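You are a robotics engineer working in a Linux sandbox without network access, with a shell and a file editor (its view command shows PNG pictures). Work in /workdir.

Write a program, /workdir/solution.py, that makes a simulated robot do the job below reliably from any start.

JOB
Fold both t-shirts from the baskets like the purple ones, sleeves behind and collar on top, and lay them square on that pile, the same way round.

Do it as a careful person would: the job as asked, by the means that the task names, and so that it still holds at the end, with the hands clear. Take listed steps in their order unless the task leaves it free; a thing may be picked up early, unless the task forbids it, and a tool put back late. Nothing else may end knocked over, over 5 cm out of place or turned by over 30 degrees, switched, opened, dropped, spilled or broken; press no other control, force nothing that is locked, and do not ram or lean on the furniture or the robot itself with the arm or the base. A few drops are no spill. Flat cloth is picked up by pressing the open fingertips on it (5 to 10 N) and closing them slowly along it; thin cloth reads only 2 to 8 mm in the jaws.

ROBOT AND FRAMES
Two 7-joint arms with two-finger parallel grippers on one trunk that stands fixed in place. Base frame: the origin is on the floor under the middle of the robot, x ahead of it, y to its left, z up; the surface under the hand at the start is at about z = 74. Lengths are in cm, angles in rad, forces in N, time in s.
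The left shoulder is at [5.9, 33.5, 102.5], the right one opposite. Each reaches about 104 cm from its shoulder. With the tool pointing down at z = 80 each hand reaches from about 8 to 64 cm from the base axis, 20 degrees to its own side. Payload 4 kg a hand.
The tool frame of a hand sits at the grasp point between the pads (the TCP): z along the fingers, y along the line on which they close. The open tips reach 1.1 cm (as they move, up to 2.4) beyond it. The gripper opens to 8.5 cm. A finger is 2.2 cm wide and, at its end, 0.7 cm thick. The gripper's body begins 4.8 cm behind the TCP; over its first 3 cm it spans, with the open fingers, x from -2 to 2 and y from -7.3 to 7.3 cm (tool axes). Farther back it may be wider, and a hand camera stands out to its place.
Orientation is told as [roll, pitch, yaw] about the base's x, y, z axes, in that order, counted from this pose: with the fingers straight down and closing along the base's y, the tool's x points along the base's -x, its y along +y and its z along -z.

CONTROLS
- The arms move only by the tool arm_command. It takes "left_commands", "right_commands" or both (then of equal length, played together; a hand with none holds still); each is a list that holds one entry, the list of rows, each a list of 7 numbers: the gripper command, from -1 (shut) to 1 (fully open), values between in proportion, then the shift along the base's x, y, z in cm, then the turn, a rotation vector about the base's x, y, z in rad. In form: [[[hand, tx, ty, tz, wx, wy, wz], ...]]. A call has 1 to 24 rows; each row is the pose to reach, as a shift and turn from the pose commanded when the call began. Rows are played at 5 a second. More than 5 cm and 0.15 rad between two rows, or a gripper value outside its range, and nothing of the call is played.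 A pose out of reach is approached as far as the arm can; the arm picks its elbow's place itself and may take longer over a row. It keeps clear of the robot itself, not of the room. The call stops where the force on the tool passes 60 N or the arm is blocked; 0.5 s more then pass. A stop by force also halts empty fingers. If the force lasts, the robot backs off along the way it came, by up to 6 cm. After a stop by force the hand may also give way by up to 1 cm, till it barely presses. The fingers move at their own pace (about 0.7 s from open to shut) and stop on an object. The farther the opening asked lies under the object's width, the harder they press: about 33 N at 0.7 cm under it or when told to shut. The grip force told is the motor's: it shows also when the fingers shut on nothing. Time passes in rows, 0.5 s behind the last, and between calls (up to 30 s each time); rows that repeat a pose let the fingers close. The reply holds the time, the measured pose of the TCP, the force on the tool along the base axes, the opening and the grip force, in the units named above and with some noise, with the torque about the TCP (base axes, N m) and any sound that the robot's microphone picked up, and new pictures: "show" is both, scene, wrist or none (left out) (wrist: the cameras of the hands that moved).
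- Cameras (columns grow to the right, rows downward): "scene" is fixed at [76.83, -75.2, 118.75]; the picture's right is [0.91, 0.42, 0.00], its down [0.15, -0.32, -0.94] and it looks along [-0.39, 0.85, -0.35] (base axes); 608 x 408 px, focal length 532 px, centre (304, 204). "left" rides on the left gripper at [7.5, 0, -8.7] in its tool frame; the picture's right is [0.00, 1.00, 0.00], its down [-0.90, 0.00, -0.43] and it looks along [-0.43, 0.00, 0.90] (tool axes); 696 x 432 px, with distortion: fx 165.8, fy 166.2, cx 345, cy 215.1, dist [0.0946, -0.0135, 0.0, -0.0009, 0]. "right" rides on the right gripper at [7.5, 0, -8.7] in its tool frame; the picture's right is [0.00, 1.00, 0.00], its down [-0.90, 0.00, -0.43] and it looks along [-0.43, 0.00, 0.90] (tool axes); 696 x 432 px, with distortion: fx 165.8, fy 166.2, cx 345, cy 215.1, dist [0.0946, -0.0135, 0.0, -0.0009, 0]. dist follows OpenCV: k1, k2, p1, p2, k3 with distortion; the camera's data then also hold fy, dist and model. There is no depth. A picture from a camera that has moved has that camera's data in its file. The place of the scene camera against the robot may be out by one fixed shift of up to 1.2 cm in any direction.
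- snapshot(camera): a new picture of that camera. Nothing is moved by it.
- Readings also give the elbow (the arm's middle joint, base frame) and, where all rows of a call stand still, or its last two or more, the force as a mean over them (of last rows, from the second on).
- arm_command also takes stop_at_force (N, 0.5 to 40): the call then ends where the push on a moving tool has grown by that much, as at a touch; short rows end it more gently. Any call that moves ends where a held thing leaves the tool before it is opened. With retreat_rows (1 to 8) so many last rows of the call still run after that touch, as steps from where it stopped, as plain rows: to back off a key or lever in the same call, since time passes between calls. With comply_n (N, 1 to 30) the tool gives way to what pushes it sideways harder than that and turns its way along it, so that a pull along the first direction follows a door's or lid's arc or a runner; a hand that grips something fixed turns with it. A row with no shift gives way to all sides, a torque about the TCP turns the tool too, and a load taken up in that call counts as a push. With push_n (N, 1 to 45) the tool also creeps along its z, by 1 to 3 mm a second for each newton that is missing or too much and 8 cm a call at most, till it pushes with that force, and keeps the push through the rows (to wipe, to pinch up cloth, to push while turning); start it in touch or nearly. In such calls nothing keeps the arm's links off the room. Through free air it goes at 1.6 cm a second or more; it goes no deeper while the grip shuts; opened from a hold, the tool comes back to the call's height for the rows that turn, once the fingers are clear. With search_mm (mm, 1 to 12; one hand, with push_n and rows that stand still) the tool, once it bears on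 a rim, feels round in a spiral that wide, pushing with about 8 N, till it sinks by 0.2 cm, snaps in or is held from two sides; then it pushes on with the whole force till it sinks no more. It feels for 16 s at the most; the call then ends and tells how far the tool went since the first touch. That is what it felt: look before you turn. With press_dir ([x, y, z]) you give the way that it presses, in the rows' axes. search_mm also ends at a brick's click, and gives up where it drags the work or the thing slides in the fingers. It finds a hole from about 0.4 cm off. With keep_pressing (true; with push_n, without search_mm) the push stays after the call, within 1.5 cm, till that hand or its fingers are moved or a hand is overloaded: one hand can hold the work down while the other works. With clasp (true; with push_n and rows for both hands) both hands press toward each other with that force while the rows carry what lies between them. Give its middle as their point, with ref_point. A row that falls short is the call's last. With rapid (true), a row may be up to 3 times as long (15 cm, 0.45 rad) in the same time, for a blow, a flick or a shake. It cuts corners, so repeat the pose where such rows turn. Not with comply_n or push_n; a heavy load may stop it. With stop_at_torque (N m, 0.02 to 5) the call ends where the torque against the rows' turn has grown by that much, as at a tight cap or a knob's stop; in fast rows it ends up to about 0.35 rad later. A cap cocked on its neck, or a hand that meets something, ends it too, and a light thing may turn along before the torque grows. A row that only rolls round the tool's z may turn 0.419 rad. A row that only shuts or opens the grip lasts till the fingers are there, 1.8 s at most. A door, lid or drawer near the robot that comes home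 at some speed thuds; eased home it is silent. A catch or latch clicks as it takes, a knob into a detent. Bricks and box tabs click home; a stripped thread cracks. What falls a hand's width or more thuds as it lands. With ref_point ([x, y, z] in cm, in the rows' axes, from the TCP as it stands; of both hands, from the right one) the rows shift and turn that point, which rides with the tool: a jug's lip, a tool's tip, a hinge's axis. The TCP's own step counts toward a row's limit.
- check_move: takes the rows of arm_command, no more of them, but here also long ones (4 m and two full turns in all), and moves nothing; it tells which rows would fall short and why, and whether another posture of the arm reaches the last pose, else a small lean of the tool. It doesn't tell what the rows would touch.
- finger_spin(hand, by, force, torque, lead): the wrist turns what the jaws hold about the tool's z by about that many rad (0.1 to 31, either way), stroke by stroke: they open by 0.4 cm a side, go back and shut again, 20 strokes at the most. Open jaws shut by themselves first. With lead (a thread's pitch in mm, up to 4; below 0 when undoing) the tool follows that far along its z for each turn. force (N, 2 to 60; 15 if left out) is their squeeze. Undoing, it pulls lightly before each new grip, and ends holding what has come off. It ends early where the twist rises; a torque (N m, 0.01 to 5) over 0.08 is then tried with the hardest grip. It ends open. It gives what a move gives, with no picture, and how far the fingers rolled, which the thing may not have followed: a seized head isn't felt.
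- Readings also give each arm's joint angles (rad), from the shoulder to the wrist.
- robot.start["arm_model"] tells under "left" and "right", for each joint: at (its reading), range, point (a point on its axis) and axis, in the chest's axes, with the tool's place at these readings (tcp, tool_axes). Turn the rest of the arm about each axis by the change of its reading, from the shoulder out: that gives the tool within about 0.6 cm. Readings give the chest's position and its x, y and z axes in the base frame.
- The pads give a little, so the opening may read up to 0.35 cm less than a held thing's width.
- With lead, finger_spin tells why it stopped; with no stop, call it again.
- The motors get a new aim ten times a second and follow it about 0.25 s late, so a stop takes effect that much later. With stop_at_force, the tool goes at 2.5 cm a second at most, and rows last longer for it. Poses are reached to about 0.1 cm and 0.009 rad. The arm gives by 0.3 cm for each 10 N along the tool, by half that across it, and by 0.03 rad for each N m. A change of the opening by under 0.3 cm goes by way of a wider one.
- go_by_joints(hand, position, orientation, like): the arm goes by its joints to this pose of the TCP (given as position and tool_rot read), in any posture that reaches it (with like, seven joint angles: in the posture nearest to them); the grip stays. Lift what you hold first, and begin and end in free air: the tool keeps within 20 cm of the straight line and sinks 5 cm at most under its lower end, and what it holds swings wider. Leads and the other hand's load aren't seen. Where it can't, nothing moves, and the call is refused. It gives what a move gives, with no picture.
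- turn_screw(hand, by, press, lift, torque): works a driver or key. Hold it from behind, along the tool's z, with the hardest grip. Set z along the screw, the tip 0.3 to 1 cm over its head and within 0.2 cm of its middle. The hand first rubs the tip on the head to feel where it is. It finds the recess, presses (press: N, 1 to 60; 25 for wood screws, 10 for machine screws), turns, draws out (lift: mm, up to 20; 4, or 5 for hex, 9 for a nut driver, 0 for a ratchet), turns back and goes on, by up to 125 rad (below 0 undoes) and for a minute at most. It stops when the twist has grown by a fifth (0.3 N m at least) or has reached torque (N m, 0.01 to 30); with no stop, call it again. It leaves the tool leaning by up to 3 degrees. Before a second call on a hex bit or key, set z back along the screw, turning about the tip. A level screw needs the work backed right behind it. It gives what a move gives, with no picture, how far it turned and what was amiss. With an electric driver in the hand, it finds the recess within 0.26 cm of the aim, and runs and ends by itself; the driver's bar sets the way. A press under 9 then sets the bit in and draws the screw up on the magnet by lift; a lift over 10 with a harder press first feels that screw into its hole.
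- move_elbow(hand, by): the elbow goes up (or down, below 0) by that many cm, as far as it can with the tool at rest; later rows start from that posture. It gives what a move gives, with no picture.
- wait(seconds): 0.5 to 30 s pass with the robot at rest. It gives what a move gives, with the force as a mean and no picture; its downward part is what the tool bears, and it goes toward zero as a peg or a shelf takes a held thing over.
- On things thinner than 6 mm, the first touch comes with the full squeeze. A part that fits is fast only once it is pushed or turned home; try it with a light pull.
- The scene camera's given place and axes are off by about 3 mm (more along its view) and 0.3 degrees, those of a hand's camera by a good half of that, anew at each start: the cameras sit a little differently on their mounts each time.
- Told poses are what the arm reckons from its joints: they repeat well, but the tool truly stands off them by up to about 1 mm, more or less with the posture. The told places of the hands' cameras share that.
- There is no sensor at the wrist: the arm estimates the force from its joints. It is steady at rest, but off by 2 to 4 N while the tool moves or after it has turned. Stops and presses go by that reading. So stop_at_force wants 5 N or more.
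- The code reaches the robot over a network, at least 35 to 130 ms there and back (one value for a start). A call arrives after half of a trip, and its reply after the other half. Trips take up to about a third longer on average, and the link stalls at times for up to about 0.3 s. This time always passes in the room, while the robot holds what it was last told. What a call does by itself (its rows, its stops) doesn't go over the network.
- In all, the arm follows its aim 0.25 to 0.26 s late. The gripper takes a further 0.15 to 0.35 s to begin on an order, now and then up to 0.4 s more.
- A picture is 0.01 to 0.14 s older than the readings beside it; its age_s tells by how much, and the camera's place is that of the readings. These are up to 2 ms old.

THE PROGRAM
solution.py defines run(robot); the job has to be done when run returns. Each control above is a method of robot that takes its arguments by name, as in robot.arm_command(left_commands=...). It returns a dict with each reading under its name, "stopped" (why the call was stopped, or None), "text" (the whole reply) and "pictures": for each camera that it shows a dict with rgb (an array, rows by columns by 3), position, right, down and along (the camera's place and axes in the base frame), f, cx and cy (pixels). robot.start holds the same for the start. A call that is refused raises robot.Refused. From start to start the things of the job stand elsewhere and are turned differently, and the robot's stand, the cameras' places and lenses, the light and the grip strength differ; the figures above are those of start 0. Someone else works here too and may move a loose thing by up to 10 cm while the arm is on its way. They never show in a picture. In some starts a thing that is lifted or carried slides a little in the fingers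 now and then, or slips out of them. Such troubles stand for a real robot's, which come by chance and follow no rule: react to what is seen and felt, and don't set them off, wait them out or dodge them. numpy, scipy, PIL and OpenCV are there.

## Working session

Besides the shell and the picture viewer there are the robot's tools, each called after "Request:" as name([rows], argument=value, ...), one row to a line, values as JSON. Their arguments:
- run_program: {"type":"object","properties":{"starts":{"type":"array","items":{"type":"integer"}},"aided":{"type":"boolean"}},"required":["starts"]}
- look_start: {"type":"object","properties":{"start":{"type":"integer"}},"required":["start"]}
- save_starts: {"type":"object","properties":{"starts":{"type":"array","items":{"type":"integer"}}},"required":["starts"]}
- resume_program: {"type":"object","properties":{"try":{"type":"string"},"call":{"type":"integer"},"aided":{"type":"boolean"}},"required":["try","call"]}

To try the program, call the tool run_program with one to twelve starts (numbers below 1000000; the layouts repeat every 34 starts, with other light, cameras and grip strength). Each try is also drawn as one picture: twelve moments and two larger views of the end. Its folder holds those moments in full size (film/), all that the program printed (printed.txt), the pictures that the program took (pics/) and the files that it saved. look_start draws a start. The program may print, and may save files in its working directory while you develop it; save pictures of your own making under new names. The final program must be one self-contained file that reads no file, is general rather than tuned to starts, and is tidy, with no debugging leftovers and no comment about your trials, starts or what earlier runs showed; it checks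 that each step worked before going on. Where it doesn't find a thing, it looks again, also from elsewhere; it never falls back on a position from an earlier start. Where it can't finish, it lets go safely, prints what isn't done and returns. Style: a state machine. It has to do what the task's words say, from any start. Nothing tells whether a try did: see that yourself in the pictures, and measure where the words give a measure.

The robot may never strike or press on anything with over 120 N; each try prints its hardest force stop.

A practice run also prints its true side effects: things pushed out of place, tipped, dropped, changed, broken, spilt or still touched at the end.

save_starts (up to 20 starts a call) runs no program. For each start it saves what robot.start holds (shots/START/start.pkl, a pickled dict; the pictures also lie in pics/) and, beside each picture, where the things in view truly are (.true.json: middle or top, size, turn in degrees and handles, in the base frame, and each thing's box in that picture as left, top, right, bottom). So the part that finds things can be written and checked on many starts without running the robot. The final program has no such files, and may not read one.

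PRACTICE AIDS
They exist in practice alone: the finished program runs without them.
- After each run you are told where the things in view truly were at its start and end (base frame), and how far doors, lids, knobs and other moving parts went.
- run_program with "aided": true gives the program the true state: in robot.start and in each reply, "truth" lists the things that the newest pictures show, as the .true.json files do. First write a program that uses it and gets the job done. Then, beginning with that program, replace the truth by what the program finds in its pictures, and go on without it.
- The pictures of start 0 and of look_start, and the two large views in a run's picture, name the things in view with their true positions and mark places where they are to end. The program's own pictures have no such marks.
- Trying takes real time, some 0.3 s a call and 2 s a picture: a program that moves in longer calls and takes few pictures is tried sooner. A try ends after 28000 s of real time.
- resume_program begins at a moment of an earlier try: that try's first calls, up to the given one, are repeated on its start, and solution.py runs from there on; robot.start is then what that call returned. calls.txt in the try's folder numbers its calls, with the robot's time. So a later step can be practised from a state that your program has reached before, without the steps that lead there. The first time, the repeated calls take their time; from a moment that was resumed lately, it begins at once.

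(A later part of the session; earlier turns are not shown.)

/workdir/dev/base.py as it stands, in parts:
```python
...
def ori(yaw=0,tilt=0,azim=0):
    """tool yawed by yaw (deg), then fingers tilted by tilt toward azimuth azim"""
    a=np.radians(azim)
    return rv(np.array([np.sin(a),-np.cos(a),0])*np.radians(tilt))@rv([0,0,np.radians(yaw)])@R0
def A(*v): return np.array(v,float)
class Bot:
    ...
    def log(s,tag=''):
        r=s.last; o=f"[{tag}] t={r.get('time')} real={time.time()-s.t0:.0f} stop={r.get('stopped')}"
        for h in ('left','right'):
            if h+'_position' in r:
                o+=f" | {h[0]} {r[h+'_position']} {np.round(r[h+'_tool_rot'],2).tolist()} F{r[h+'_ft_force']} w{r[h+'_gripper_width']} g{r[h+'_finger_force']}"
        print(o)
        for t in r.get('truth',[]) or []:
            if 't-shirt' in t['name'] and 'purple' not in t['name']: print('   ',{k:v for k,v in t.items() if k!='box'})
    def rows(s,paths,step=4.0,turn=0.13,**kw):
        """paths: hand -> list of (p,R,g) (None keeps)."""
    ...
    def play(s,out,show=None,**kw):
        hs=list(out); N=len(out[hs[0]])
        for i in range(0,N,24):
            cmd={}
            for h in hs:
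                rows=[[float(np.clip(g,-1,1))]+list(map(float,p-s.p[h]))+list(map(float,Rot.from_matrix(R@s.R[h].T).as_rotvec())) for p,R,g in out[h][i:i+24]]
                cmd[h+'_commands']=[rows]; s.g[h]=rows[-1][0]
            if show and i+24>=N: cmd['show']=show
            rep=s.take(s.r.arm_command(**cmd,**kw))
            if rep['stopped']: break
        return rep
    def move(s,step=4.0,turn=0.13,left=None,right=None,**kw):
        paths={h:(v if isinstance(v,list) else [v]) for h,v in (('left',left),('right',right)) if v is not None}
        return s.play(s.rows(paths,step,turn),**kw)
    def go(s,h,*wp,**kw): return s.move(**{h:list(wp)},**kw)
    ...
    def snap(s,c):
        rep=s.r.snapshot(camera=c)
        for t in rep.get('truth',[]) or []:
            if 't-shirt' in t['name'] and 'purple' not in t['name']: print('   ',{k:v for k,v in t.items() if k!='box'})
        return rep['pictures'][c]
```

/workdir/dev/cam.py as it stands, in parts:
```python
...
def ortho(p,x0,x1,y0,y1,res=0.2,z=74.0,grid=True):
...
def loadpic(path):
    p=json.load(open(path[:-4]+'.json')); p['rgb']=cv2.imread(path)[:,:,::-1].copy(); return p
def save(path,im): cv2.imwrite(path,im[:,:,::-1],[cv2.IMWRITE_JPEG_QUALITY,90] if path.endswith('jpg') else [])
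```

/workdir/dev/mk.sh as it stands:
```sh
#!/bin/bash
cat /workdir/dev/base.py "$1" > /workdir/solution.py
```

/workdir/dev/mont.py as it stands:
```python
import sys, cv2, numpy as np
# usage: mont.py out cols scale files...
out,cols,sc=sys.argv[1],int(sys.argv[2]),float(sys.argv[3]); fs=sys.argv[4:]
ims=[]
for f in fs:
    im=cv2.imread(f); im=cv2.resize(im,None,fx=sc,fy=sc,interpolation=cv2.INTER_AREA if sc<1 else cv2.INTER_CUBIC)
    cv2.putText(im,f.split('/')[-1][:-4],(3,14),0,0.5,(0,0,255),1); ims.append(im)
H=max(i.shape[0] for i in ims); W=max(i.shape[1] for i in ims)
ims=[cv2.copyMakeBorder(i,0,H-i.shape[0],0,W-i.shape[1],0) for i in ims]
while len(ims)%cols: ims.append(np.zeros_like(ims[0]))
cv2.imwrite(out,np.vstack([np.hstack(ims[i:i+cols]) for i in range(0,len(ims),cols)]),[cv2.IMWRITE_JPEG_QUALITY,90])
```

View /workdir/view/a.jpg

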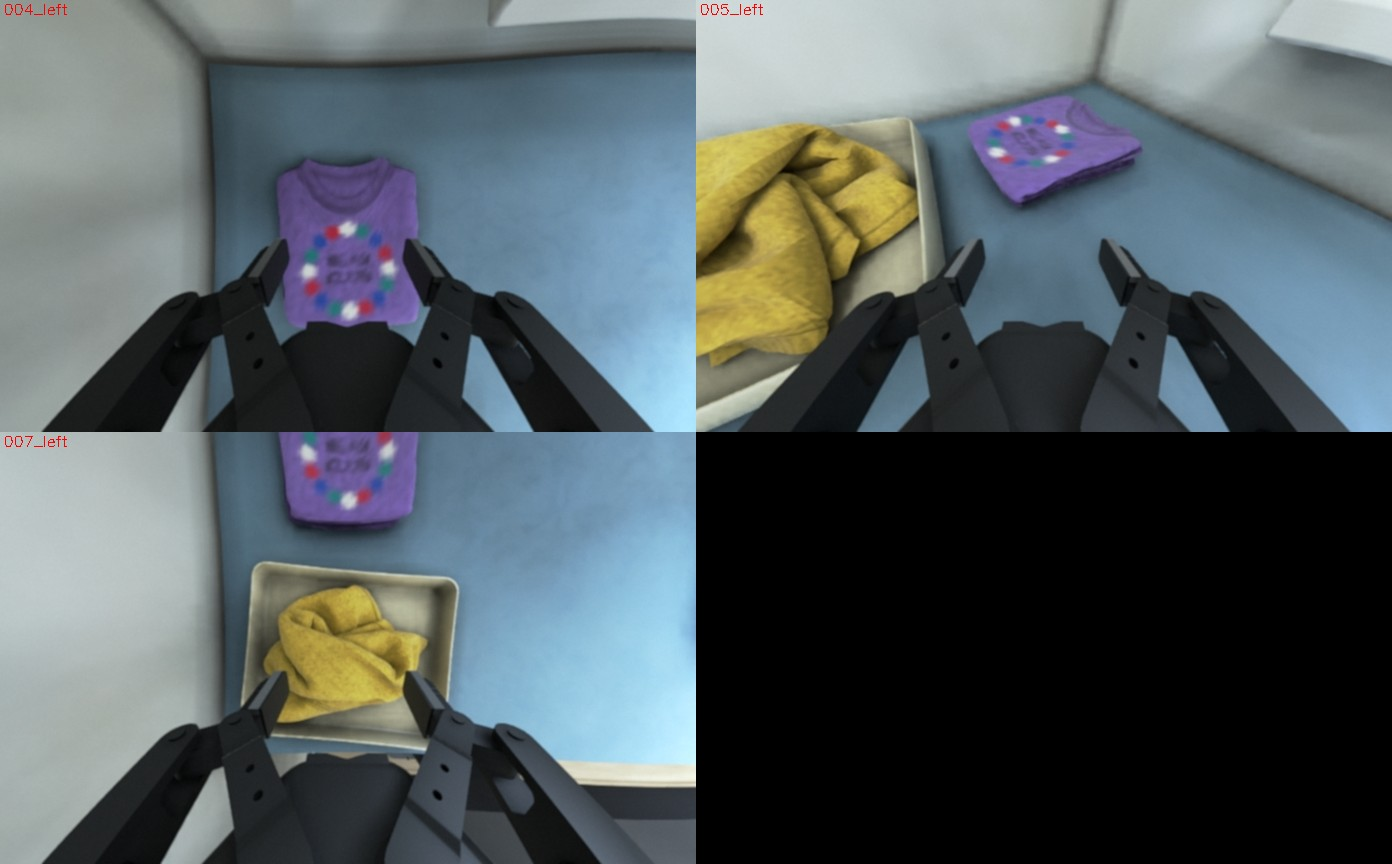

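View /workdir/runs/005_start4/film.png

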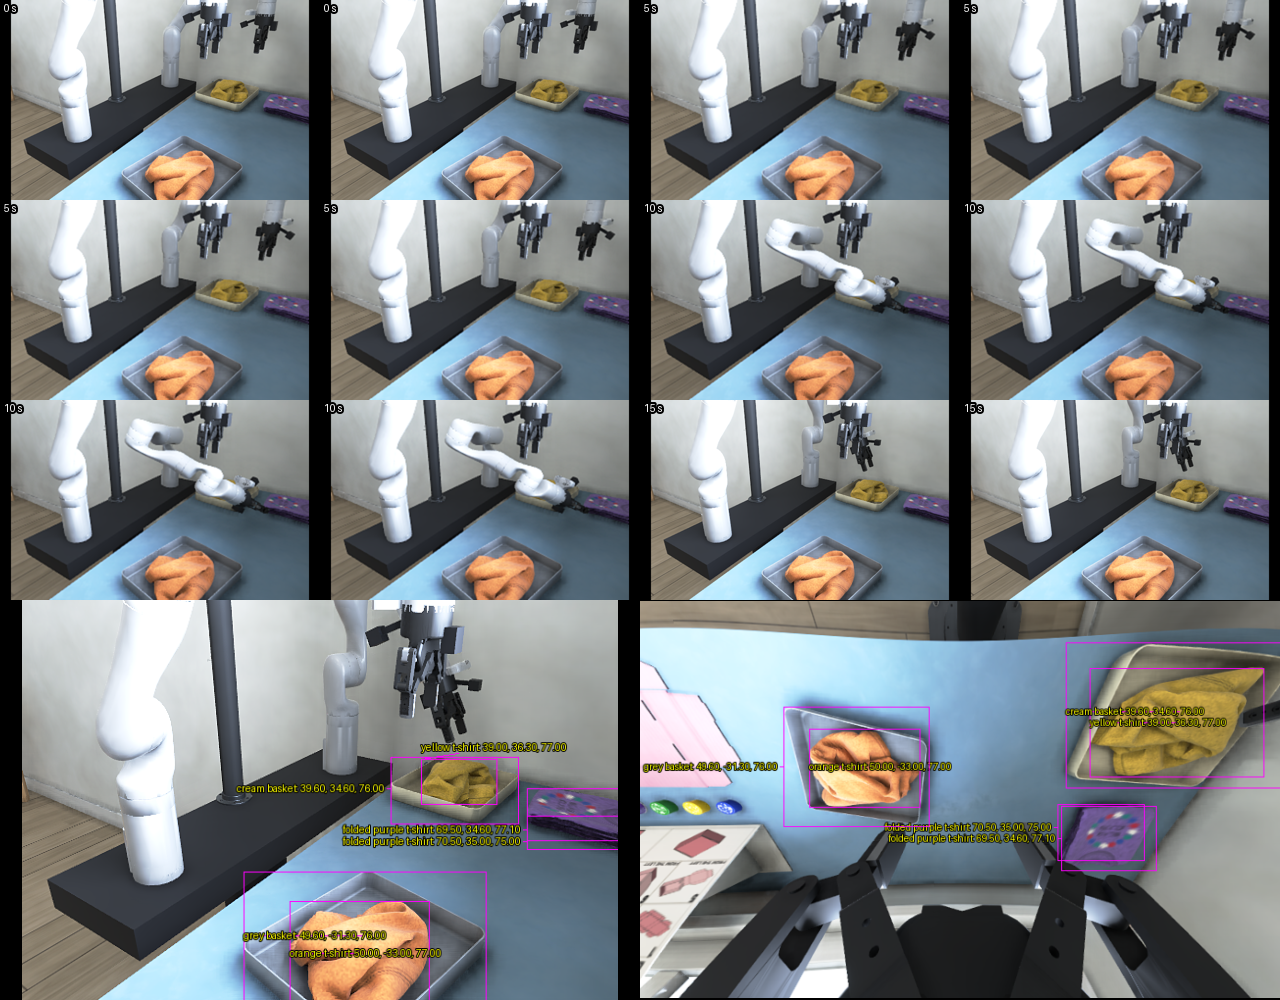

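```bash
cd /workdir; cat > dev/e2.py <<'E'
def run(robot):
    b=Bot(robot)
    b.move(left=[(A(48,30,100),ori(90)),(A(38,27.5,95),ori(90),0.0)],right=[(A(45,-20,105),ori(-90)),(A(45,-20,110),ori(-90,90,90))]); b.log('turn')
    b.go('left',(A(38,27.5,79),None,0.0),show='wrist'); b.log('above')
    b.go('left',(A(38,27.5,74),None,0.0),step=0.7,stop_at_force=6); b.log('touch')
    b.go('left',(None,None,-1.0,8),(None,None,-1.0,2),push_n=7,show='wrist'); b.log('pinch')
    b.go('left',(A(38,27.5,100),),show='wrist'); b.log('lift')
    b.snap('right')
    b.go('left',(A(42,27.5,135),)); b.log('lift')
    b.go('left',(A(50,10,135),),(None,None,None,5),show='both'); b.log('lift')
    b.snap('right')
E
dev/mk.sh dev/e2.py
```

```text
(no output)
```

Request:
run_program(starts=[4], aided=true)

```text
start 4: the program ran to its end; ended at 20 s after 10 calls; force stops 0; side effects: club yellow is still touched; picture: runs/006_start4/film.png
truly, at the start (base frame, cm): yellow t-shirt middle [39.0, 36.3, 77.0], its own corners (two of the hem, then the upper outer ends) [[37.3, 37.2, 74.5], [40.2, 31.1, 74.5], [42.0, 27.3, 74.9], [33.1, 44.2, 74.5]], the middle of its top edge [38.0, 24.8, 74.5], 24% lying open; orange t-shirt middle [50.0, -33.0, 77.0], its own corners (two of the hem, then the upper outer ends) [[51.6, -34.2, 74.5], [49.4, -27.7, 74.5], [48.1, -23.7, 74.9], [55.0, -41.5, 74.5]], the middle of its top edge [52.3, -21.8, 74.5], 23% lying open; cream basket middle [39.6, 34.6, 76.0], turned -95.0 degrees; folded purple t-shirt middle [69.5, 34.6, 77.1], turned -89.0 degrees; folded purple t-shirt middle [70.5, 35.0, 75.0], turned -91.0 degrees; grey basket middle [49.6, -31.3, 76.0], turned -102.0 degrees
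truly, at the end (base frame, cm): yellow t-shirt middle [41.6, 29.5, 112.4], its own corners (two of the hem, then the upper outer ends) [[40.7, 34.8, 93.7], [40.5, 30.6, 94.1], [43.0, 24.9, 105.9], [36.9, 29.7, 108.4]], the middle of its top edge [41.2, 22.7, 124.4], 12% lying open; orange t-shirt middle [50.0, -33.0, 77.0], its own corners (two of the hem, then the upper outer ends) [[51.6, -34.2, 74.5], [49.4, -27.7, 74.5], [48.1, -23.7, 74.9], [55.0, -41.5, 74.5]], the middle of its top edge [52.3, -21.8, 74.5], 23% lying open; grey basket middle [49.6, -31.3, 76.0], turned -102.0 degrees
.0, 75.1], [55.6, -23.0, 75.2]], 'top_z': 81.7, 'own_corners': [[51.6, -34.2, 74.5], [49.4, -27.7, 74.5], [48.1, -23.7, 74.9], [55.0, -41.5, 74.5]], 'lies_open': 0.23, 'neck': [52.3, -21.8, 74.5]}
[lift] t=18.3 real=97 stop=None | l [41.2, 27.49, 127.35] [0.0, 0.0, 1.58] F[1.0, 0.0, -2.7] w0.61 g12.0 | r [45.0, -19.95, 110.0] [-1.52, 1.57, -3.09] F[0.5, -2.2, -0.5] w8.53 g0.1
    {'name': 'yellow t-shirt', 'centre': [41.1, 30.5, 112.2], 'corners': [[33.6, 28.7, 107.1], [43.0, 20.8, 124.8], [51.4, 29.9, 97.5], [37.2, 39.0, 106.5]], 'top_z': 127.8, 'own_corners': [[40.0, 35.9, 93.6], [39.7, 31.7, 93.9], [42.5, 25.8, 105.7], [36.3, 30.7, 108.2]], 'lies_open': 0.12, 'neck': [40.8, 23.7, 124.2]}
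    {'name': 'orange t-shirt', 'centre': [50.0, -33.0, 77.0], 'corners': [[39.8, -27.3, 74.9], [42.3, -39.5, 77.5], [57.9, -44.0, 75.1], [55.6, -23.0, 75.2]], 'top_z': 81.7, 'own_corners': [[51.6, -34.2, 74.5], [49.4, -27.7, 74.5], [48.1, -23.7, 74.9], [55.0, -41.5, 74.5]], 'lies_open': 0.23, 'neck': [52.3, -21.8, 74.5]}
[lift] t=20.3 real=108 stop=None | l [41.61, 26.54, 127.54] [-0.01, -0.0, 1.57] F[-0.5, 0.4, -3.7] w0.61 g12.3 | r [44.99, -19.95, 110.0] [-1.51, 1.57, -3.08] F[0.6, -1.8, -0.3] w8.53 g0.0
    {'name': 'yellow t-shirt', 'centre': [41.6, 29.5, 112.4], 'corners': [[34.1, 27.5, 107.2], [43.4, 19.9, 124.9], [52.1, 28.4, 97.7], [37.8, 38.0, 106.6]], 'top_z': 128.0, 'own_corners': [[40.7, 34.7, 93.7], [40.4, 30.5, 94.1], [43.1, 24.9, 105.9], [36.9, 29.6, 108.4]], 'lies_open': 0.12, 'neck': [41.2, 22.7, 124.4]}
    {'name': 'orange t-shirt', 'centre': [50.0, -33.0, 77.0], 'corners': [[39.8, -27.3, 74.9], [42.3, -39.5, 77.5], [57.9, -44.0, 75.1], [55.6, -23.0, 75.2]], 'top_z': 81.7, 'own_corners': [[51.6, -34.2, 74.5], [49.4, -27.7, 74.5], [48.1, -23.7, 74.9], [55.0, -41.5, 74.5]], 'lies_open': 0.23, 'neck': [52.3, -21.8, 74.5]}
    {'name': 'yellow t-shirt', 'centre': [41.6, 29.5, 112.4], 'corners': [[34.2, 27.6, 107.2], [43.4, 19.9, 124.9], [52.1, 28.1, 97.7], [37.8, 38.0, 106.6]], 'top_z': 128.0, 'own_corners': [[40.7, 34.7, 93.7], [40.4, 30.5, 94.1], [43.0, 24.9, 105.9], [36.9, 29.7, 108.4]], 'lies_open': 0.12, 'neck': [41.2, 22.7, 124.4]}
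    {'name': 'orange t-shirt', 'centre': [50.0, -33.0, 77.0], 'corners': [[39.8, -27.3, 74.9], [42.3, -39.5, 77.5], [57.9, -44.0, 75.1], [55.6, -23.0, 75.2]], 'top_z': 81.7, 'own_corners': [[51.6, -34.2, 74.5], [49.4, -27.7, 74.5], [48.1, -23.7, 74.9], [55.0, -41.5, 74.5]], 'lies_open': 0.23, 'neck': [52.3, -21.8, 74.5]}
```

```bash
cd /workdir; d=$(ls -d runs/* | tail -1); python3 dev/mont.py view/a.jpg 2 1 $(ls $d/pics/*.png | tail -n +4)
```

```text
(no output)
```

View /workdir/view/a.jpg

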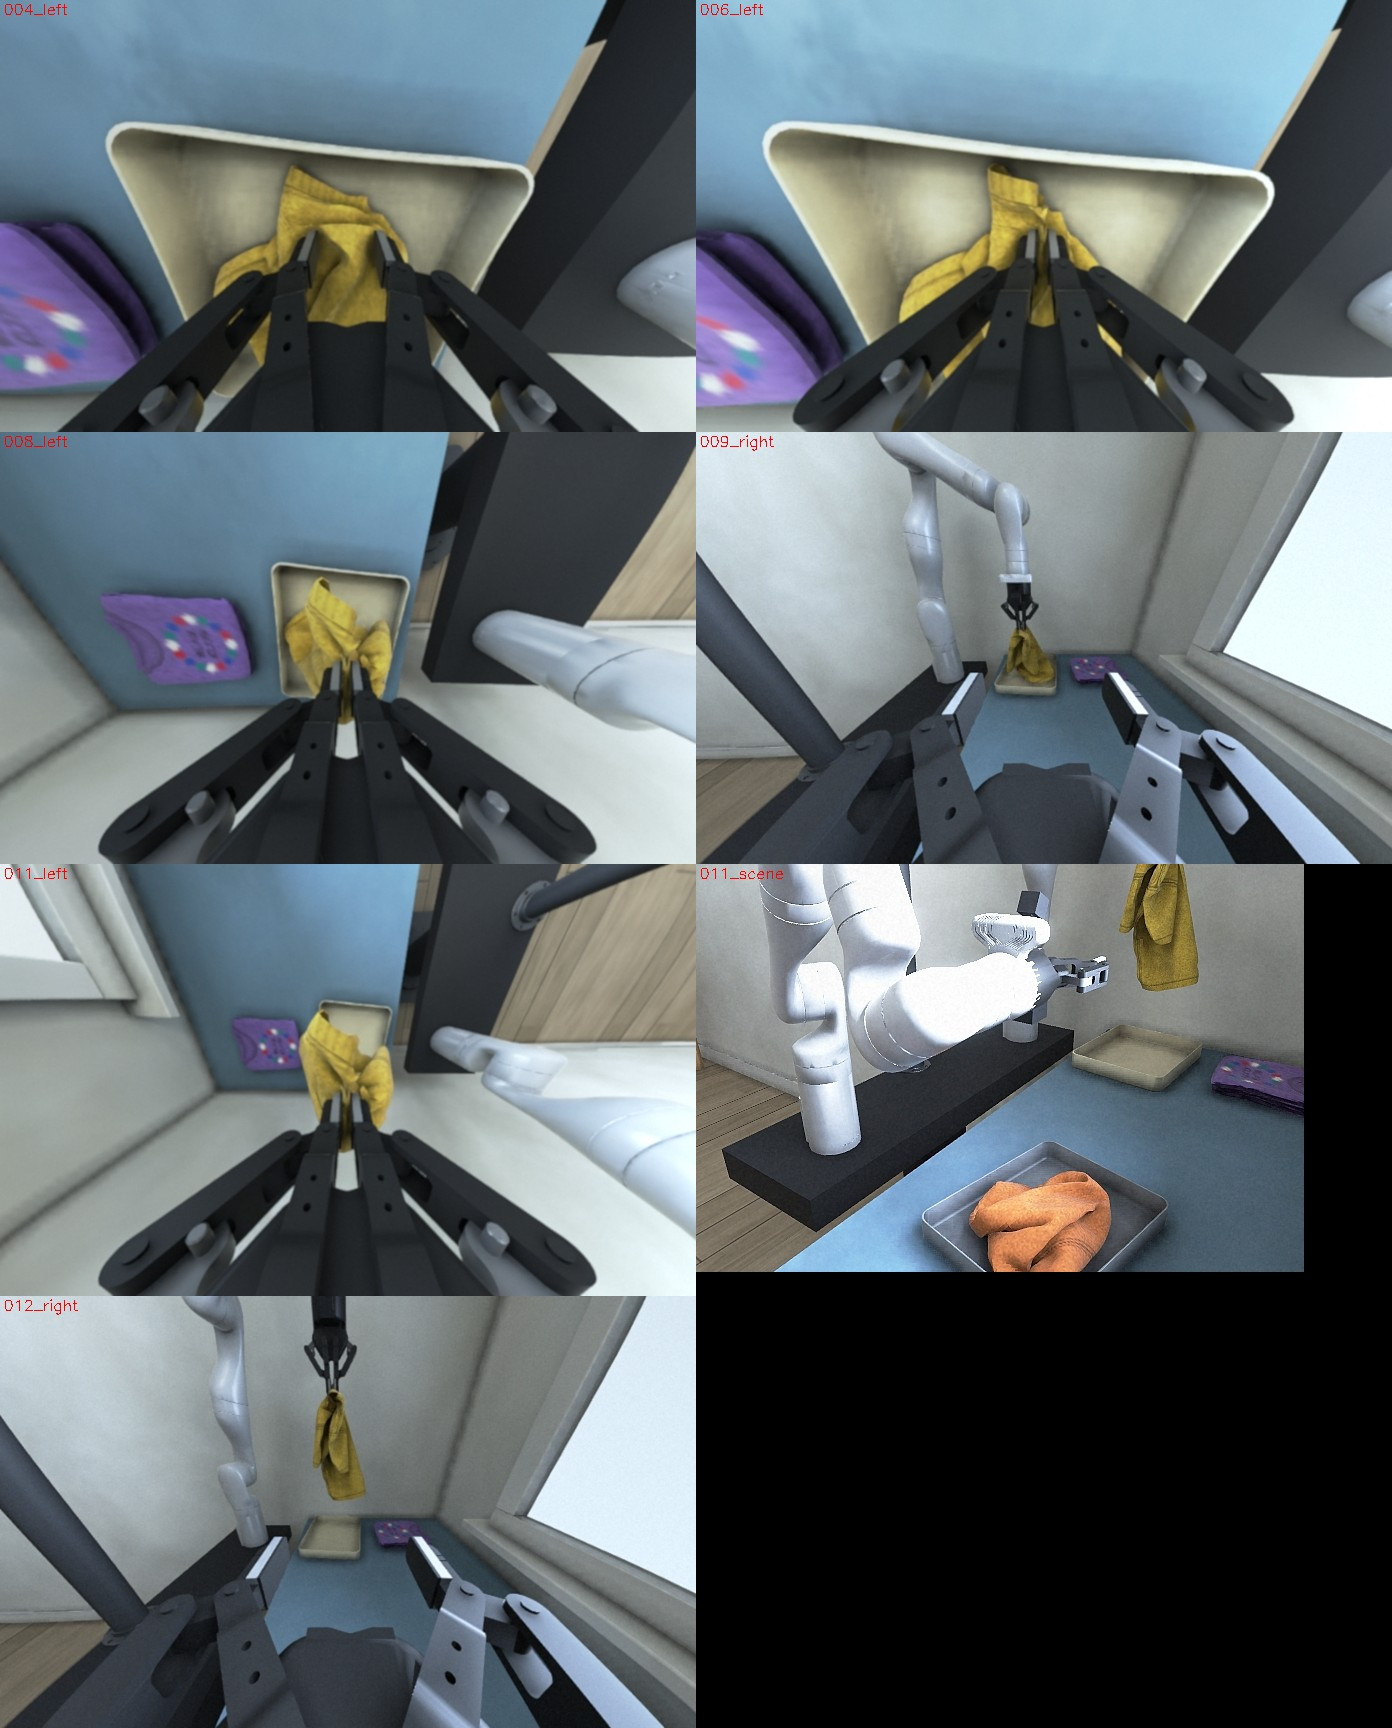

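```bash
cd /workdir; d=$(ls -d runs/* | tail -1); grep '^\[' $d/printed.txt | cut -c1-130; cat $d/calls.txt; cat > /tmp/a.py <<'E'
import cv2,numpy as np
d='/workdir/runs/006_start4/pics/'
a=cv2.imread(d+'012_right.png')[60:220,270:400]; b=cv2.imread(d+'011_scene.png')[0:160,390:520]; c=cv2.imread(d+'011_left.png')[130:290,280:410]
cv2.imwrite('/workdir/view/a.jpg',cv2.resize(np.hstack([a,b,c]),None,fx=3.5,fy=3.5,interpolation=cv2.INTER_CUBIC))
E
python3 /tmp/a.py
```

```text
[turn] t=6.9 real=6 stop=None | l [37.99, 27.53, 94.99] [0.0, 0.0, 1.58] F[0.5, 0.4, 3.0] w4.28 g0.0 | r [45.0, -19.95, 110.0] [-1
[above] t=8.2 real=12 stop=None | l [37.93, 27.47, 78.98] [0.01, 0.0, 1.58] F[1.2, 0.8, 4.7] w4.28 g0.1 | r [44.98, -19.95, 110.02
[touch] t=9.9 real=24 stop=stopped in row 5 (left hand): the force on the tool changed by as much as was asked; the commanded pose
[pinch] t=13.5 real=59 stop=None | l [38.14, 27.41, 77.32] [-0.0, 0.0, 1.58] F[2.3, 0.4, 5.8] w0.67 g13.6 | r [44.98, -19.96, 110.
[lift] t=15.3 real=76 stop=None | l [37.81, 27.63, 99.71] [-0.0, 0.0, 1.58] F[-0.4, -0.2, -4.7] w0.61 g12.2 | r [44.98, -19.95, 11
[lift] t=18.3 real=97 stop=None | l [41.2, 27.49, 127.35] [0.0, 0.0, 1.58] F[1.0, 0.0, -2.7] w0.61 g12.0 | r [45.0, -19.95, 110.0]
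[lift] t=20.3 real=108 stop=None | l [41.61, 26.54, 127.54] [-0.01, -0.0, 1.57] F[-0.5, 0.4, -3.7] w0.61 g12.3 | r [44.99, -19.95,
1 5.4 s arm_command
2 6.9 s arm_command
3 8.2 s arm_command
4 9.9 s arm_command
5 13.5 s arm_command
6 15.3 s arm_command
7 15.4 s snapshot
8 18.3 s arm_command
9 20.3 s arm_command
10 20.4 s snapshot
```

View /workdir/view/a.jpg

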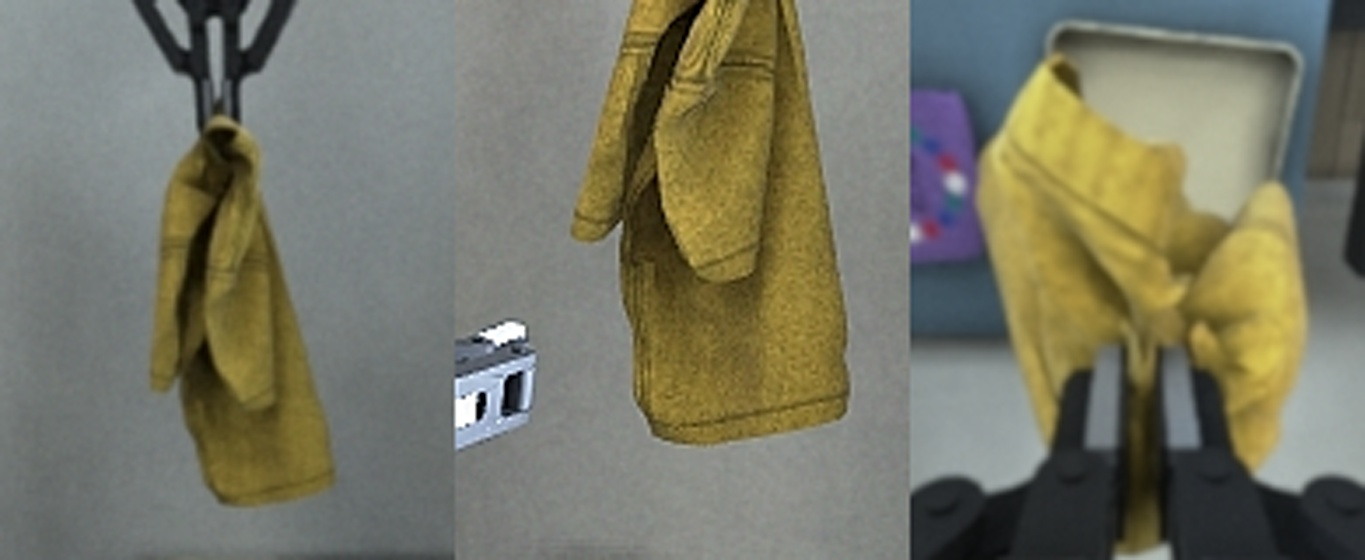

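```bash
cd /workdir; python3 - <<'E'
s=open('dev/base.py').read()
s=s.replace("""        for t in r.get('truth',[]) or []:
            if 't-shirt' in t['name'] and 'purple' not in t['name']: print('   ',{k:v for k,v in t.items() if k!='box'})
""","""        s.tr(r)
    who='yellow'; T=None
    def tr(s,r):
        for t in r.get('truth',[]) or []:
            if t['name']==s.who+' t-shirt':
                s.T=t; print('    oc',t['own_corners'],'neck',t['neck'],'open',t['lies_open'],'top',t['top_z'])
""").replace("""        for t in rep.get('truth',[]) or []:
            if 't-shirt' in t['name'] and 'purple' not in t['name']: print('   ',{k:v for k,v in t.items() if k!='box'})
""","        s.tr(rep)\n")
s=s.replace("stop={r.get('stopped')}\"","stop={(r.get('stopped') or '')[:45]}\"")
s=s.replace("if h+'_position' in r:\n                o+=","if h in s.used and h+'_position' in r:\n                o+=").replace("s.n=0;","s.n=0; s.used=();").replace("hs=list(out); N=","hs=list(out); s.used=hs; N=")
s+='''
START=int(os.getcwd().split('start')[-1].split('_')[0]) if 'start' in os.getcwd() else -1
'''
open('dev/base.py','w').write(s)
E
cat > dev/e3.py <<'E'
def run(robot):
    b=Bot(robot)
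    k=START//34
    P,yaw,z0={0:((38,27.0),90,79),1:((40,37),90,84),2:((31.5,43.5),135,80),3:((48,33),180,80)}[k]
    b.move(left=[(A(48,30,100),ori(90)),(A(*P,92),ori(yaw),0.0)],right=[(A(45,-20,105),ori(-90)),(A(48,-28,100),ori(-90,100,90))]); b.log('turn')
    b.go('left',(A(*P,z0),None,0.0),show='wrist'); b.log('above')
    b.go('left',(A(*P,75),None,0.0),step=0.7,stop_at_force=6); b.log('touch')
    b.go('left',(None,None,-1.0,6),(None,None,-1.0,2),push_n=7); b.log('pinch')
    b.go('left',(A(*P,100),),(A(45,27,122),ori(yaw,35,0)),(A(65,8,122),ori(yaw,45,-20)),(None,None,None,2)); b.log('lift')
    b.snap('right')
    b.go('left',(A(68,3,108),),(A(35,3,82),ori(yaw,0,0)),(A(30,3,79),),(None,None,0.5,3),(A(30,3,90),),(A(50,3,108),ori(180,25),1.0),show='wrist'); b.log('lay')
E
dev/mk.sh dev/e3.py
```

```text
(no output)
```

Request:
run_program(starts=[4,38,72,106], aided=true)

```text
start 4: the program ran to its end; ended at 34 s after 9 calls; force stops 0; side effects: none; picture: runs/007_start4/film.png
truly, at the start (base frame, cm): yellow t-shirt middle [39.0, 36.3, 77.0], its own corners (two of the hem, then the upper outer ends) [[37.3, 37.2, 74.5], [40.2, 31.1, 74.5], [42.0, 27.3, 74.9], [33.1, 44.2, 74.5]], the middle of its top edge [38.0, 24.8, 74.5], 24% lying open; orange t-shirt middle [50.0, -33.0, 77.0], its own corners (two of the hem, then the upper outer ends) [[51.6, -34.2, 74.5], [49.4, -27.7, 74.5], [48.1, -23.7, 74.9], [55.0, -41.5, 74.5]], the middle of its top edge [52.3, -21.8, 74.5], 23% lying open; cream basket middle [39.6, 34.6, 76.0], turned -95.0 degrees; folded purple t-shirt middle [69.5, 34.6, 77.1], turned -89.0 degrees; folded purple t-shirt middle [70.5, 35.0, 75.0], turned -91.0 degrees; grey basket middle [49.6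, -31.3, 76.0], turned -102.0 degrees
truly, at the end (base frame, cm): yellow t-shirt middle [43.9, 6.6, 75.6], its own corners (two of the hem, then the upper outer ends) [[54.8, 7.3, 74.1], [61.8, 5.1, 74.2], [50.4, 3.4, 74.8], [44.3, -2.3, 75.6]], the middle of its top edge [30.0, 0.1, 74.1], 33% lying open; orange t-shirt middle [50.0, -33.0, 77.0], its own corners (two of the hem, then the upper outer ends) [[51.6, -34.2, 74.5], [49.4, -27.7, 74.5], [48.1, -23.7, 74.9], [55.0, -41.5, 74.5]], the middle of its top edge [52.3, -21.8, 74.5], 23% lying open; grey basket middle [49.6, -31.3, 76.0], turned -102.0 degrees; pink kit box inner wall middle [41.2, -63.1, 74.1], turned to 0.0 degrees (shut 90.0, open 0.0)
truly, parts that move: pink kit box inner wall turns from 90 (shut) to 0 (open) degrees: 0 at the start, 0 to 0 on the way, 0 at the end
[turn] t=7.2 real=8 stop= | l [38.03, 26.97, 91.96] [0.0, 0.0, 1.57] F[1.5, 1.0, 2.8] w4.28 g0.0 | r [48.02, -28.02, 99.96] [-3.14, 1.39, 1.57] F[0.1, -1.1, -1.1] w8.53 g0.1
    oc [[37.3, 37.2, 74.5], [40.2, 31.1, 74.5], [42.0, 27.3, 74.9], [33.1, 44.2, 74.5]] neck [38.0, 24.8, 74.5] open 0.24 top 81.7
[above] t=8.6 real=14 stop= | l [37.98, 26.97, 79.01] [0.0, 0.0, 1.57] F[0.9, -0.3, 2.0] w4.28 g0.1
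    oc [[37.3, 37.2, 74.5], [40.2, 31.1, 74.5], [42.1, 27.3, 74.8], [33.1, 44.2, 74.5]] neck [38.0, 24.4, 74.6] open 0.24 top 81.5
[touch] t=10.2 real=27 stop=stopped in row 4 (left hand): the force on th | l [38.04, 27.0, 77.25] [0.0, -0.0, 1.57] F[-2.0, 1.1, 2.4] w4.28 g0.4
    oc [[37.3, 37.2, 74.5], [40.3, 31.1, 74.5], [42.0, 27.3, 74.5], [33.1, 44.1, 74.5]] neck [38.3, 24.2, 74.6] open 0.24 top 81.2
[pinch] t=19.0 real=132 stop= | l [38.08, 27.02, 77.37] [-0.01, -0.0, 1.56] F[1.5, 0.3, 7.0] w0.67 g7.6
    oc [[37.3, 37.2, 74.5], [40.1, 31.2, 74.5], [41.4, 27.3, 74.5], [33.0, 44.1, 74.5]] neck [38.5, 23.6, 74.5] open 0.23 top 81.1
[lift] t=23.8 real=169 stop= | l [64.93, 8.0, 121.69] [-0.75, 0.25, 1.47] F[1.3, 1.1, 0.2] w0.44 g19.4
    oc [[61.5, 15.9, 87.0], [62.9, 11.2, 87.6], [70.8, 7.0, 100.3], [63.2, 7.0, 100.3]] neck [67.1, 3.8, 118.3] open 0.13 top 121.7
    oc [[61.0, 16.0, 87.0], [63.0, 11.5, 87.5], [71.0, 7.2, 100.3], [63.6, 7.0, 100.2]] neck [67.1, 3.8, 118.3] open 0.13 top 121.7
[lay] t=33.7 real=219 stop= | l [49.94, 3.04, 107.98] [0.0, 0.43, -3.14] F[-0.5, 1.4, 1.3] w8.53 g0.1
    oc [[54.8, 7.3, 74.1], [61.8, 5.1, 74.2], [50.4, 3.4, 74.8], [44.3, -2.3, 75.6]] neck [30.0, 0.1, 74.1] open 0.33 top 79.8

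start 38: the program crashed; ended at 3 s after 2 calls; force stops 0; side effects: none; picture: runs/007_start38/film.png
truly, at the start (base frame, cm): yellow t-shirt middle [39.0, 36.3, 77.0], its own corners (two of the hem, then the upper outer ends) [[37.3, 37.2, 74.5], [40.2, 31.1, 74.5], [42.0, 27.3, 74.9], [33.1, 44.2, 74.5]], the middle of its top edge [38.0, 24.8, 74.5], 24% lying open; orange t-shirt middle [50.0, -33.0, 77.0], its own corners (two of the hem, then the upper outer ends) [[51.6, -34.2, 74.5], [49.4, -27.7, 74.5], [48.1, -23.7, 74.9], [55.0, -41.5, 74.5]], the middle of its top edge [52.3, -21.8, 74.5], 23% lying open; cream basket middle [39.6, 34.6, 76.0], turned -95.0 degrees; folded purple t-shirt middle [69.5, 34.6, 77.1], turned -89.0 degrees; folded purple t-shirt middle [70.5, 35.0, 75.0], turned -91.0 degrees; grey basket middle [49.6, -31.3, 76.0], turned -102.0 degrees
truly, at the end (base frame, cm): yellow t-shirt middle [39.0, 36.3, 77.0], its own corners (two of the hem, then the upper outer ends) [[37.3, 37.2, 74.5], [40.2, 31.1, 74.5], [42.0, 27.3, 74.9], [33.1, 44.2, 74.5]], the middle of its top edge [38.0, 24.8, 74.5], 24% lying open; orange t-shirt middle [50.0, -33.0, 77.0], its own corners (two of the hem, then the upper outer ends) [[51.6, -34.2, 74.5], [49.4, -27.7, 74.5], [48.1, -23.7, 74.9], [55.0, -41.5, 74.5]], the middle of its top edge [52.3, -21.8, 74.5], 23% lying open; cream basket middle [39.6, 34.6, 76.0], turned -95.0 degrees; folded purple t-shirt middle [69.5, 34.6, 77.1], turned -89.0 degrees; grey basket middle [49.6, -31.3, 76.0], turned -102.0 degrees; folded purple t-shirt middle [70.5, 35.0, 75.0], turned -91.0 degrees
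Traceback (most recent call last):
  File "solution.py", line 81, in run
    b.move(left=[(A(48,30,100),ori(90)),(A(*P,92),ori(yaw),0.0)],right=[(A(45,-20,105),ori(-90)),(A(48,-28,100),ori(-90,100,90))]); b.log('turn')
    ~~~~~~^^^^^^^^^^^^^^^^^^^^^^^^^^^^^^^^^^^^^^^^^^^^^^^^^^^^^^^^^^^^^^^^^^^^^^^^^^^^^^^^^^^^^^^^^^^^^^^^^^^^^^^^^^^^^^^^^^^^^^^^
  File "solution.py", line 67, in move
    return s.play(s.rows(paths,step,turn),**kw)
           ~~~~~~^^^^^^^^^^^^^^^^^^^^^^^^^^^^^^
  File "solution.py", line 62, in play
    rep=s.take(s.r.arm_command(**cmd,**kw))
               ~~~~~~~~~~~~~~~^^^^^^^^^^^^
Refused: row 1 steps farther than a row can; nothing moved

start 72: the program ran to its end; ended at 29 s after 9 calls; force stops 0; side effects: none; picture: runs/007_start72/film.png
truly, at the start (base frame, cm): yellow t-shirt middle [39.0, 36.3, 77.0], its own corners (two of the hem, then the upper outer ends) [[37.3, 37.2, 74.5], [40.2, 31.1, 74.5], [42.0, 27.3, 74.9], [33.1, 44.2, 74.5]], the middle of its top edge [38.0, 24.8, 74.5], 24% lying open; orange t-shirt middle [50.0, -33.0, 77.0], its own corners (two of the hem, then the upper outer ends) [[51.6, -34.2, 74.5], [49.4, -27.7, 74.5], [48.1, -23.7, 74.9], [55.0, -41.5, 74.5]], the middle of its top edge [52.3, -21.8, 74.5], 23% lying open; cream basket middle [39.6, 34.6, 76.0], turned -95.0 degrees; folded purple t-shirt middle [69.5, 34.6, 77.1], turned -89.0 degrees; folded purple t-shirt middle [70.5, 35.0, 75.0], turned -91.0 degrees; grey basket middle [49.6, -31.3, 76.0], turned -102.0 degrees
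truly, at the end (base frame, cm): yellow t-shirt middle [50.4, 0.6, 75.9], its own corners (two of the hem, then the upper outer ends) [[54.1, 4.9, 74.2], [69.0, 3.6, 74.2], [62.7, -3.6, 75.0], [29.5, 2.2, 74.1]], the middle of its top edge [46.4, -4.4, 76.2], 37% lying open; orange t-shirt middle [50.0, -33.0, 77.0], its own corners (two of the hem, then the upper outer ends) [[51.6, -34.2, 74.5], [49.4, -27.7, 74.5], [48.1, -23.7, 74.9], [55.0, -41.5, 74.5]], the middle of its top edge [52.3, -21.8, 74.5], 23% lying open; grey basket middle [49.6, -31.3, 76.0], turned -102.0 degrees; pink kit box inner wall middle [41.2, -63.1, 74.1], turned to 0.0 degrees (shut 90.0, open 0.0)
truly, parts that move: pink kit box inner wall turns from 90 (shut) to 0 (open) degrees: 0 at the start, 0 to 0 on the way, 0 at the end
[turn] t=7.2 real=7 stop= | l [31.56, 43.49, 92.01] [-0.0, -0.0, 2.36] F[0.4, 0.6, -2.7] w4.19 g0.0 | r [48.0, -28.04, 99.94] [-3.14, 1.39, 1.58] F[-3.1, -2.3, 1.3] w8.51 g0.0
    oc [[37.3, 37.2, 74.5], [40.2, 31.1, 74.5], [42.0, 27.3, 74.9], [33.1, 44.2, 74.5]] neck [38.0, 24.8, 74.5] open 0.24 top 81.7
[above] t=8.6 real=11 stop= | l [31.52, 43.52, 80.03] [0.0, -0.0, 2.36] F[-0.4, 1.3, 3.1] w4.19 g0.0
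    oc [[37.3, 37.2, 74.5], [40.2, 31.1, 74.5], [42.0, 27.3, 74.9], [33.1, 44.2, 74.5]] neck [38.0, 24.8, 74.5] open 0.24 top 81.7
[touch] t=10.8 real=27 stop=stopped in row 6 (left hand): the force on th | l [31.42, 43.5, 77.1] [-0.0, -0.0, 2.36] F[0.5, 0.6, 1.4] w4.19 g0.0
    oc [[37.1, 37.3, 74.5], [40.0, 31.2, 74.5], [41.9, 27.4, 74.9], [32.3, 44.2, 74.4]] neck [37.9, 24.9, 74.5] open 0.25 top 81.5
[pinch] t=15.0 real=73 stop= | l [31.54, 43.57, 77.22] [-0.01, 0.0, 2.35] F[-0.4, 0.8, 7.1] w0.45 g44.5
    oc [[37.0, 37.2, 74.5], [39.9, 31.1, 74.5], [41.7, 27.3, 75.0], [31.2, 43.1, 74.4]] neck [37.2, 25.2, 74.5] open 0.23 top 81.4
[lift] t=20.2 real=121 stop= | l [64.92, 7.94, 121.67] [-0.39, 0.69, 2.21] F[-2.0, -1.7, -1.7] w0.45 g44.7
    oc [[65.8, 13.0, 96.9], [73.0, 5.3, 81.2], [65.6, 1.0, 82.2], [66.1, 6.4, 119.4]] neck [63.8, 8.8, 103.3] open 0.11 top 122.6
    oc [[65.5, 13.6, 97.2], [71.6, 6.4, 81.1], [64.5, 2.4, 82.2], [66.1, 6.4, 119.4]] neck [63.6, 9.2, 103.4] open 0.11 top 122.6
[lay] t=29.0 real=160 stop= | l [49.98, 2.98, 107.98] [0.0, 0.44, -3.14] F[-0.7, -0.3, -1.8] w8.51 g0.0
    oc [[54.1, 4.9, 74.2], [69.0, 3.6, 74.2], [62.7, -3.6, 75.0], [29.5, 2.2, 74.1]] neck [46.4, -4.4, 76.2] open 0.37 top 79.4

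start 106: the program crashed; ended at 3 s after 2 calls; force stops 0; side effects: none; picture: runs/007_start106/film.png
truly, at the start (base frame, cm): yellow t-shirt middle [39.0, 36.3, 77.0], its own corners (two of the hem, then the upper outer ends) [[37.3, 37.2, 74.5], [40.2, 31.1, 74.5], [42.0, 27.3, 74.9], [33.1, 44.2, 74.5]], the middle of its top edge [38.0, 24.8, 74.5], 24% lying open; orange t-shirt middle [50.0, -33.0, 77.0], its own corners (two of the hem, then the upper outer ends) [[51.6, -34.2, 74.5], [49.4, -27.7, 74.5], [48.1, -23.7, 74.9], [55.0, -41.5, 74.5]], the middle of its top edge [52.3, -21.8, 74.5], 23% lying open; cream basket middle [39.6, 34.6, 76.0], turned -95.0 degrees; grey basket middle [49.6, -31.3, 76.0], turned -102.0 degrees; folded purple t-shirt middle [69.5, 34.6, 77.1], turned -89.0 degrees; folded purple t-shirt middle [70.5, 35.0, 75.0], turned -91.0 degrees
truly, at the end (base frame, cm): yellow t-shirt middle [39.0, 36.3, 77.0], its own corners (two of the hem, then the upper outer ends) [[37.3, 37.2, 74.5], [40.2, 31.1, 74.5], [42.0, 27.3, 74.9], [33.1, 44.2, 74.5]], the middle of its top edge [38.0, 24.8, 74.5], 24% lying open; orange t-shirt middle [50.0, -33.0, 77.0], its own corners (two of the hem, then the upper outer ends) [[51.6, -34.2, 74.5], [49.4, -27.7, 74.5], [48.1, -23.7, 74.9], [55.0, -41.5, 74.5]], the middle of its top edge [52.3, -21.8, 74.5], 23% lying open; cream basket middle [39.6, 34.6, 76.0], turned -95.0 degrees; grey basket middle [49.6, -31.3, 76.0], turned -102.0 degrees; folded purple t-shirt middle [69.5, 34.6, 77.1], turned -89.0 degrees; folded purple t-shirt middle [70.5, 35.0, 75.0], turned -91.0 degrees
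Traceback (most recent call last):
  File "solution.py", line 81, in run
    b.move(left=[(A(48,30,100),ori(90)),(A(*P,92),ori(yaw),0.0)],right=[(A(45,-20,105),ori(-90)),(A(48,-28,100),ori(-90,100,90))]); b.log('turn')
    ~~~~~~^^^^^^^^^^^^^^^^^^^^^^^^^^^^^^^^^^^^^^^^^^^^^^^^^^^^^^^^^^^^^^^^^^^^^^^^^^^^^^^^^^^^^^^^^^^^^^^^^^^^^^^^^^^^^^^^^^^^^^^^
  File "solution.py", line 67, in move
    return s.play(s.rows(paths,step,turn),**kw)
           ~~~~~~^^^^^^^^^^^^^^^^^^^^^^^^^^^^^^
  File "solution.py", line 62, in play
    rep=s.take(s.r.arm_command(**cmd,**kw))
               ~~~~~~~~~~~~~~~^^^^^^^^^^^^
Refused: row 1 steps farther than a row can; nothing moved
```

```bash
cd /workdir; ls runs/*/pics/*.png | tail -24
```

```text
runs/006_start4/pics/006_left.png
runs/006_start4/pics/008_left.png
runs/006_start4/pics/009_right.png
runs/006_start4/pics/011_left.png
runs/006_start4/pics/011_scene.png
runs/006_start4/pics/012_right.png
runs/007_start106/pics/000_left.png
runs/007_start106/pics/000_right.png
runs/007_start106/pics/000_scene.png
runs/007_start38/pics/000_left.png
runs/007_start38/pics/000_right.png
runs/007_start38/pics/000_scene.png
runs/007_start4/pics/000_left.png
runs/007_start4/pics/000_right.png
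runs/007_start4/pics/000_scene.png
runs/007_start4/pics/004_left.png
runs/007_start4/pics/009_right.png
runs/007_start4/pics/012_left.png
runs/007_start72/pics/000_left.png
runs/007_start72/pics/000_right.png
runs/007_start72/pics/000_scene.png
runs/007_start72/pics/004_left.png
runs/007_start72/pics/010_right.png
runs/007_start72/pics/013_left.png
```

```bash
cd /workdir; cat runs/007_start38/calls.txt; cat > /tmp/a.py <<'E'
import sys; sys.path.insert(0,'/workdir/dev')
from cam import *
r=[]
for d,a,b in (('007_start4','009_right','012_left'),('007_start72','010_right','013_left')):
    p=loadpic(f'/workdir/runs/{d}/pics/{a}.png'); q=loadpic(f'/workdir/runs/{d}/pics/{b}.png')
    r.append(cv2.resize(p['rgb'][10:260,340:490],None,fx=2,fy=2,interpolation=cv2.INTER_CUBIC)); r.append(ortho(q,24,74,-15,25,res=0.1,z=75))
save('/workdir/view/a.jpg',np.hstack(r))
E
python3 /tmp/a.py
```

```text
1 2.5 s arm_command
```

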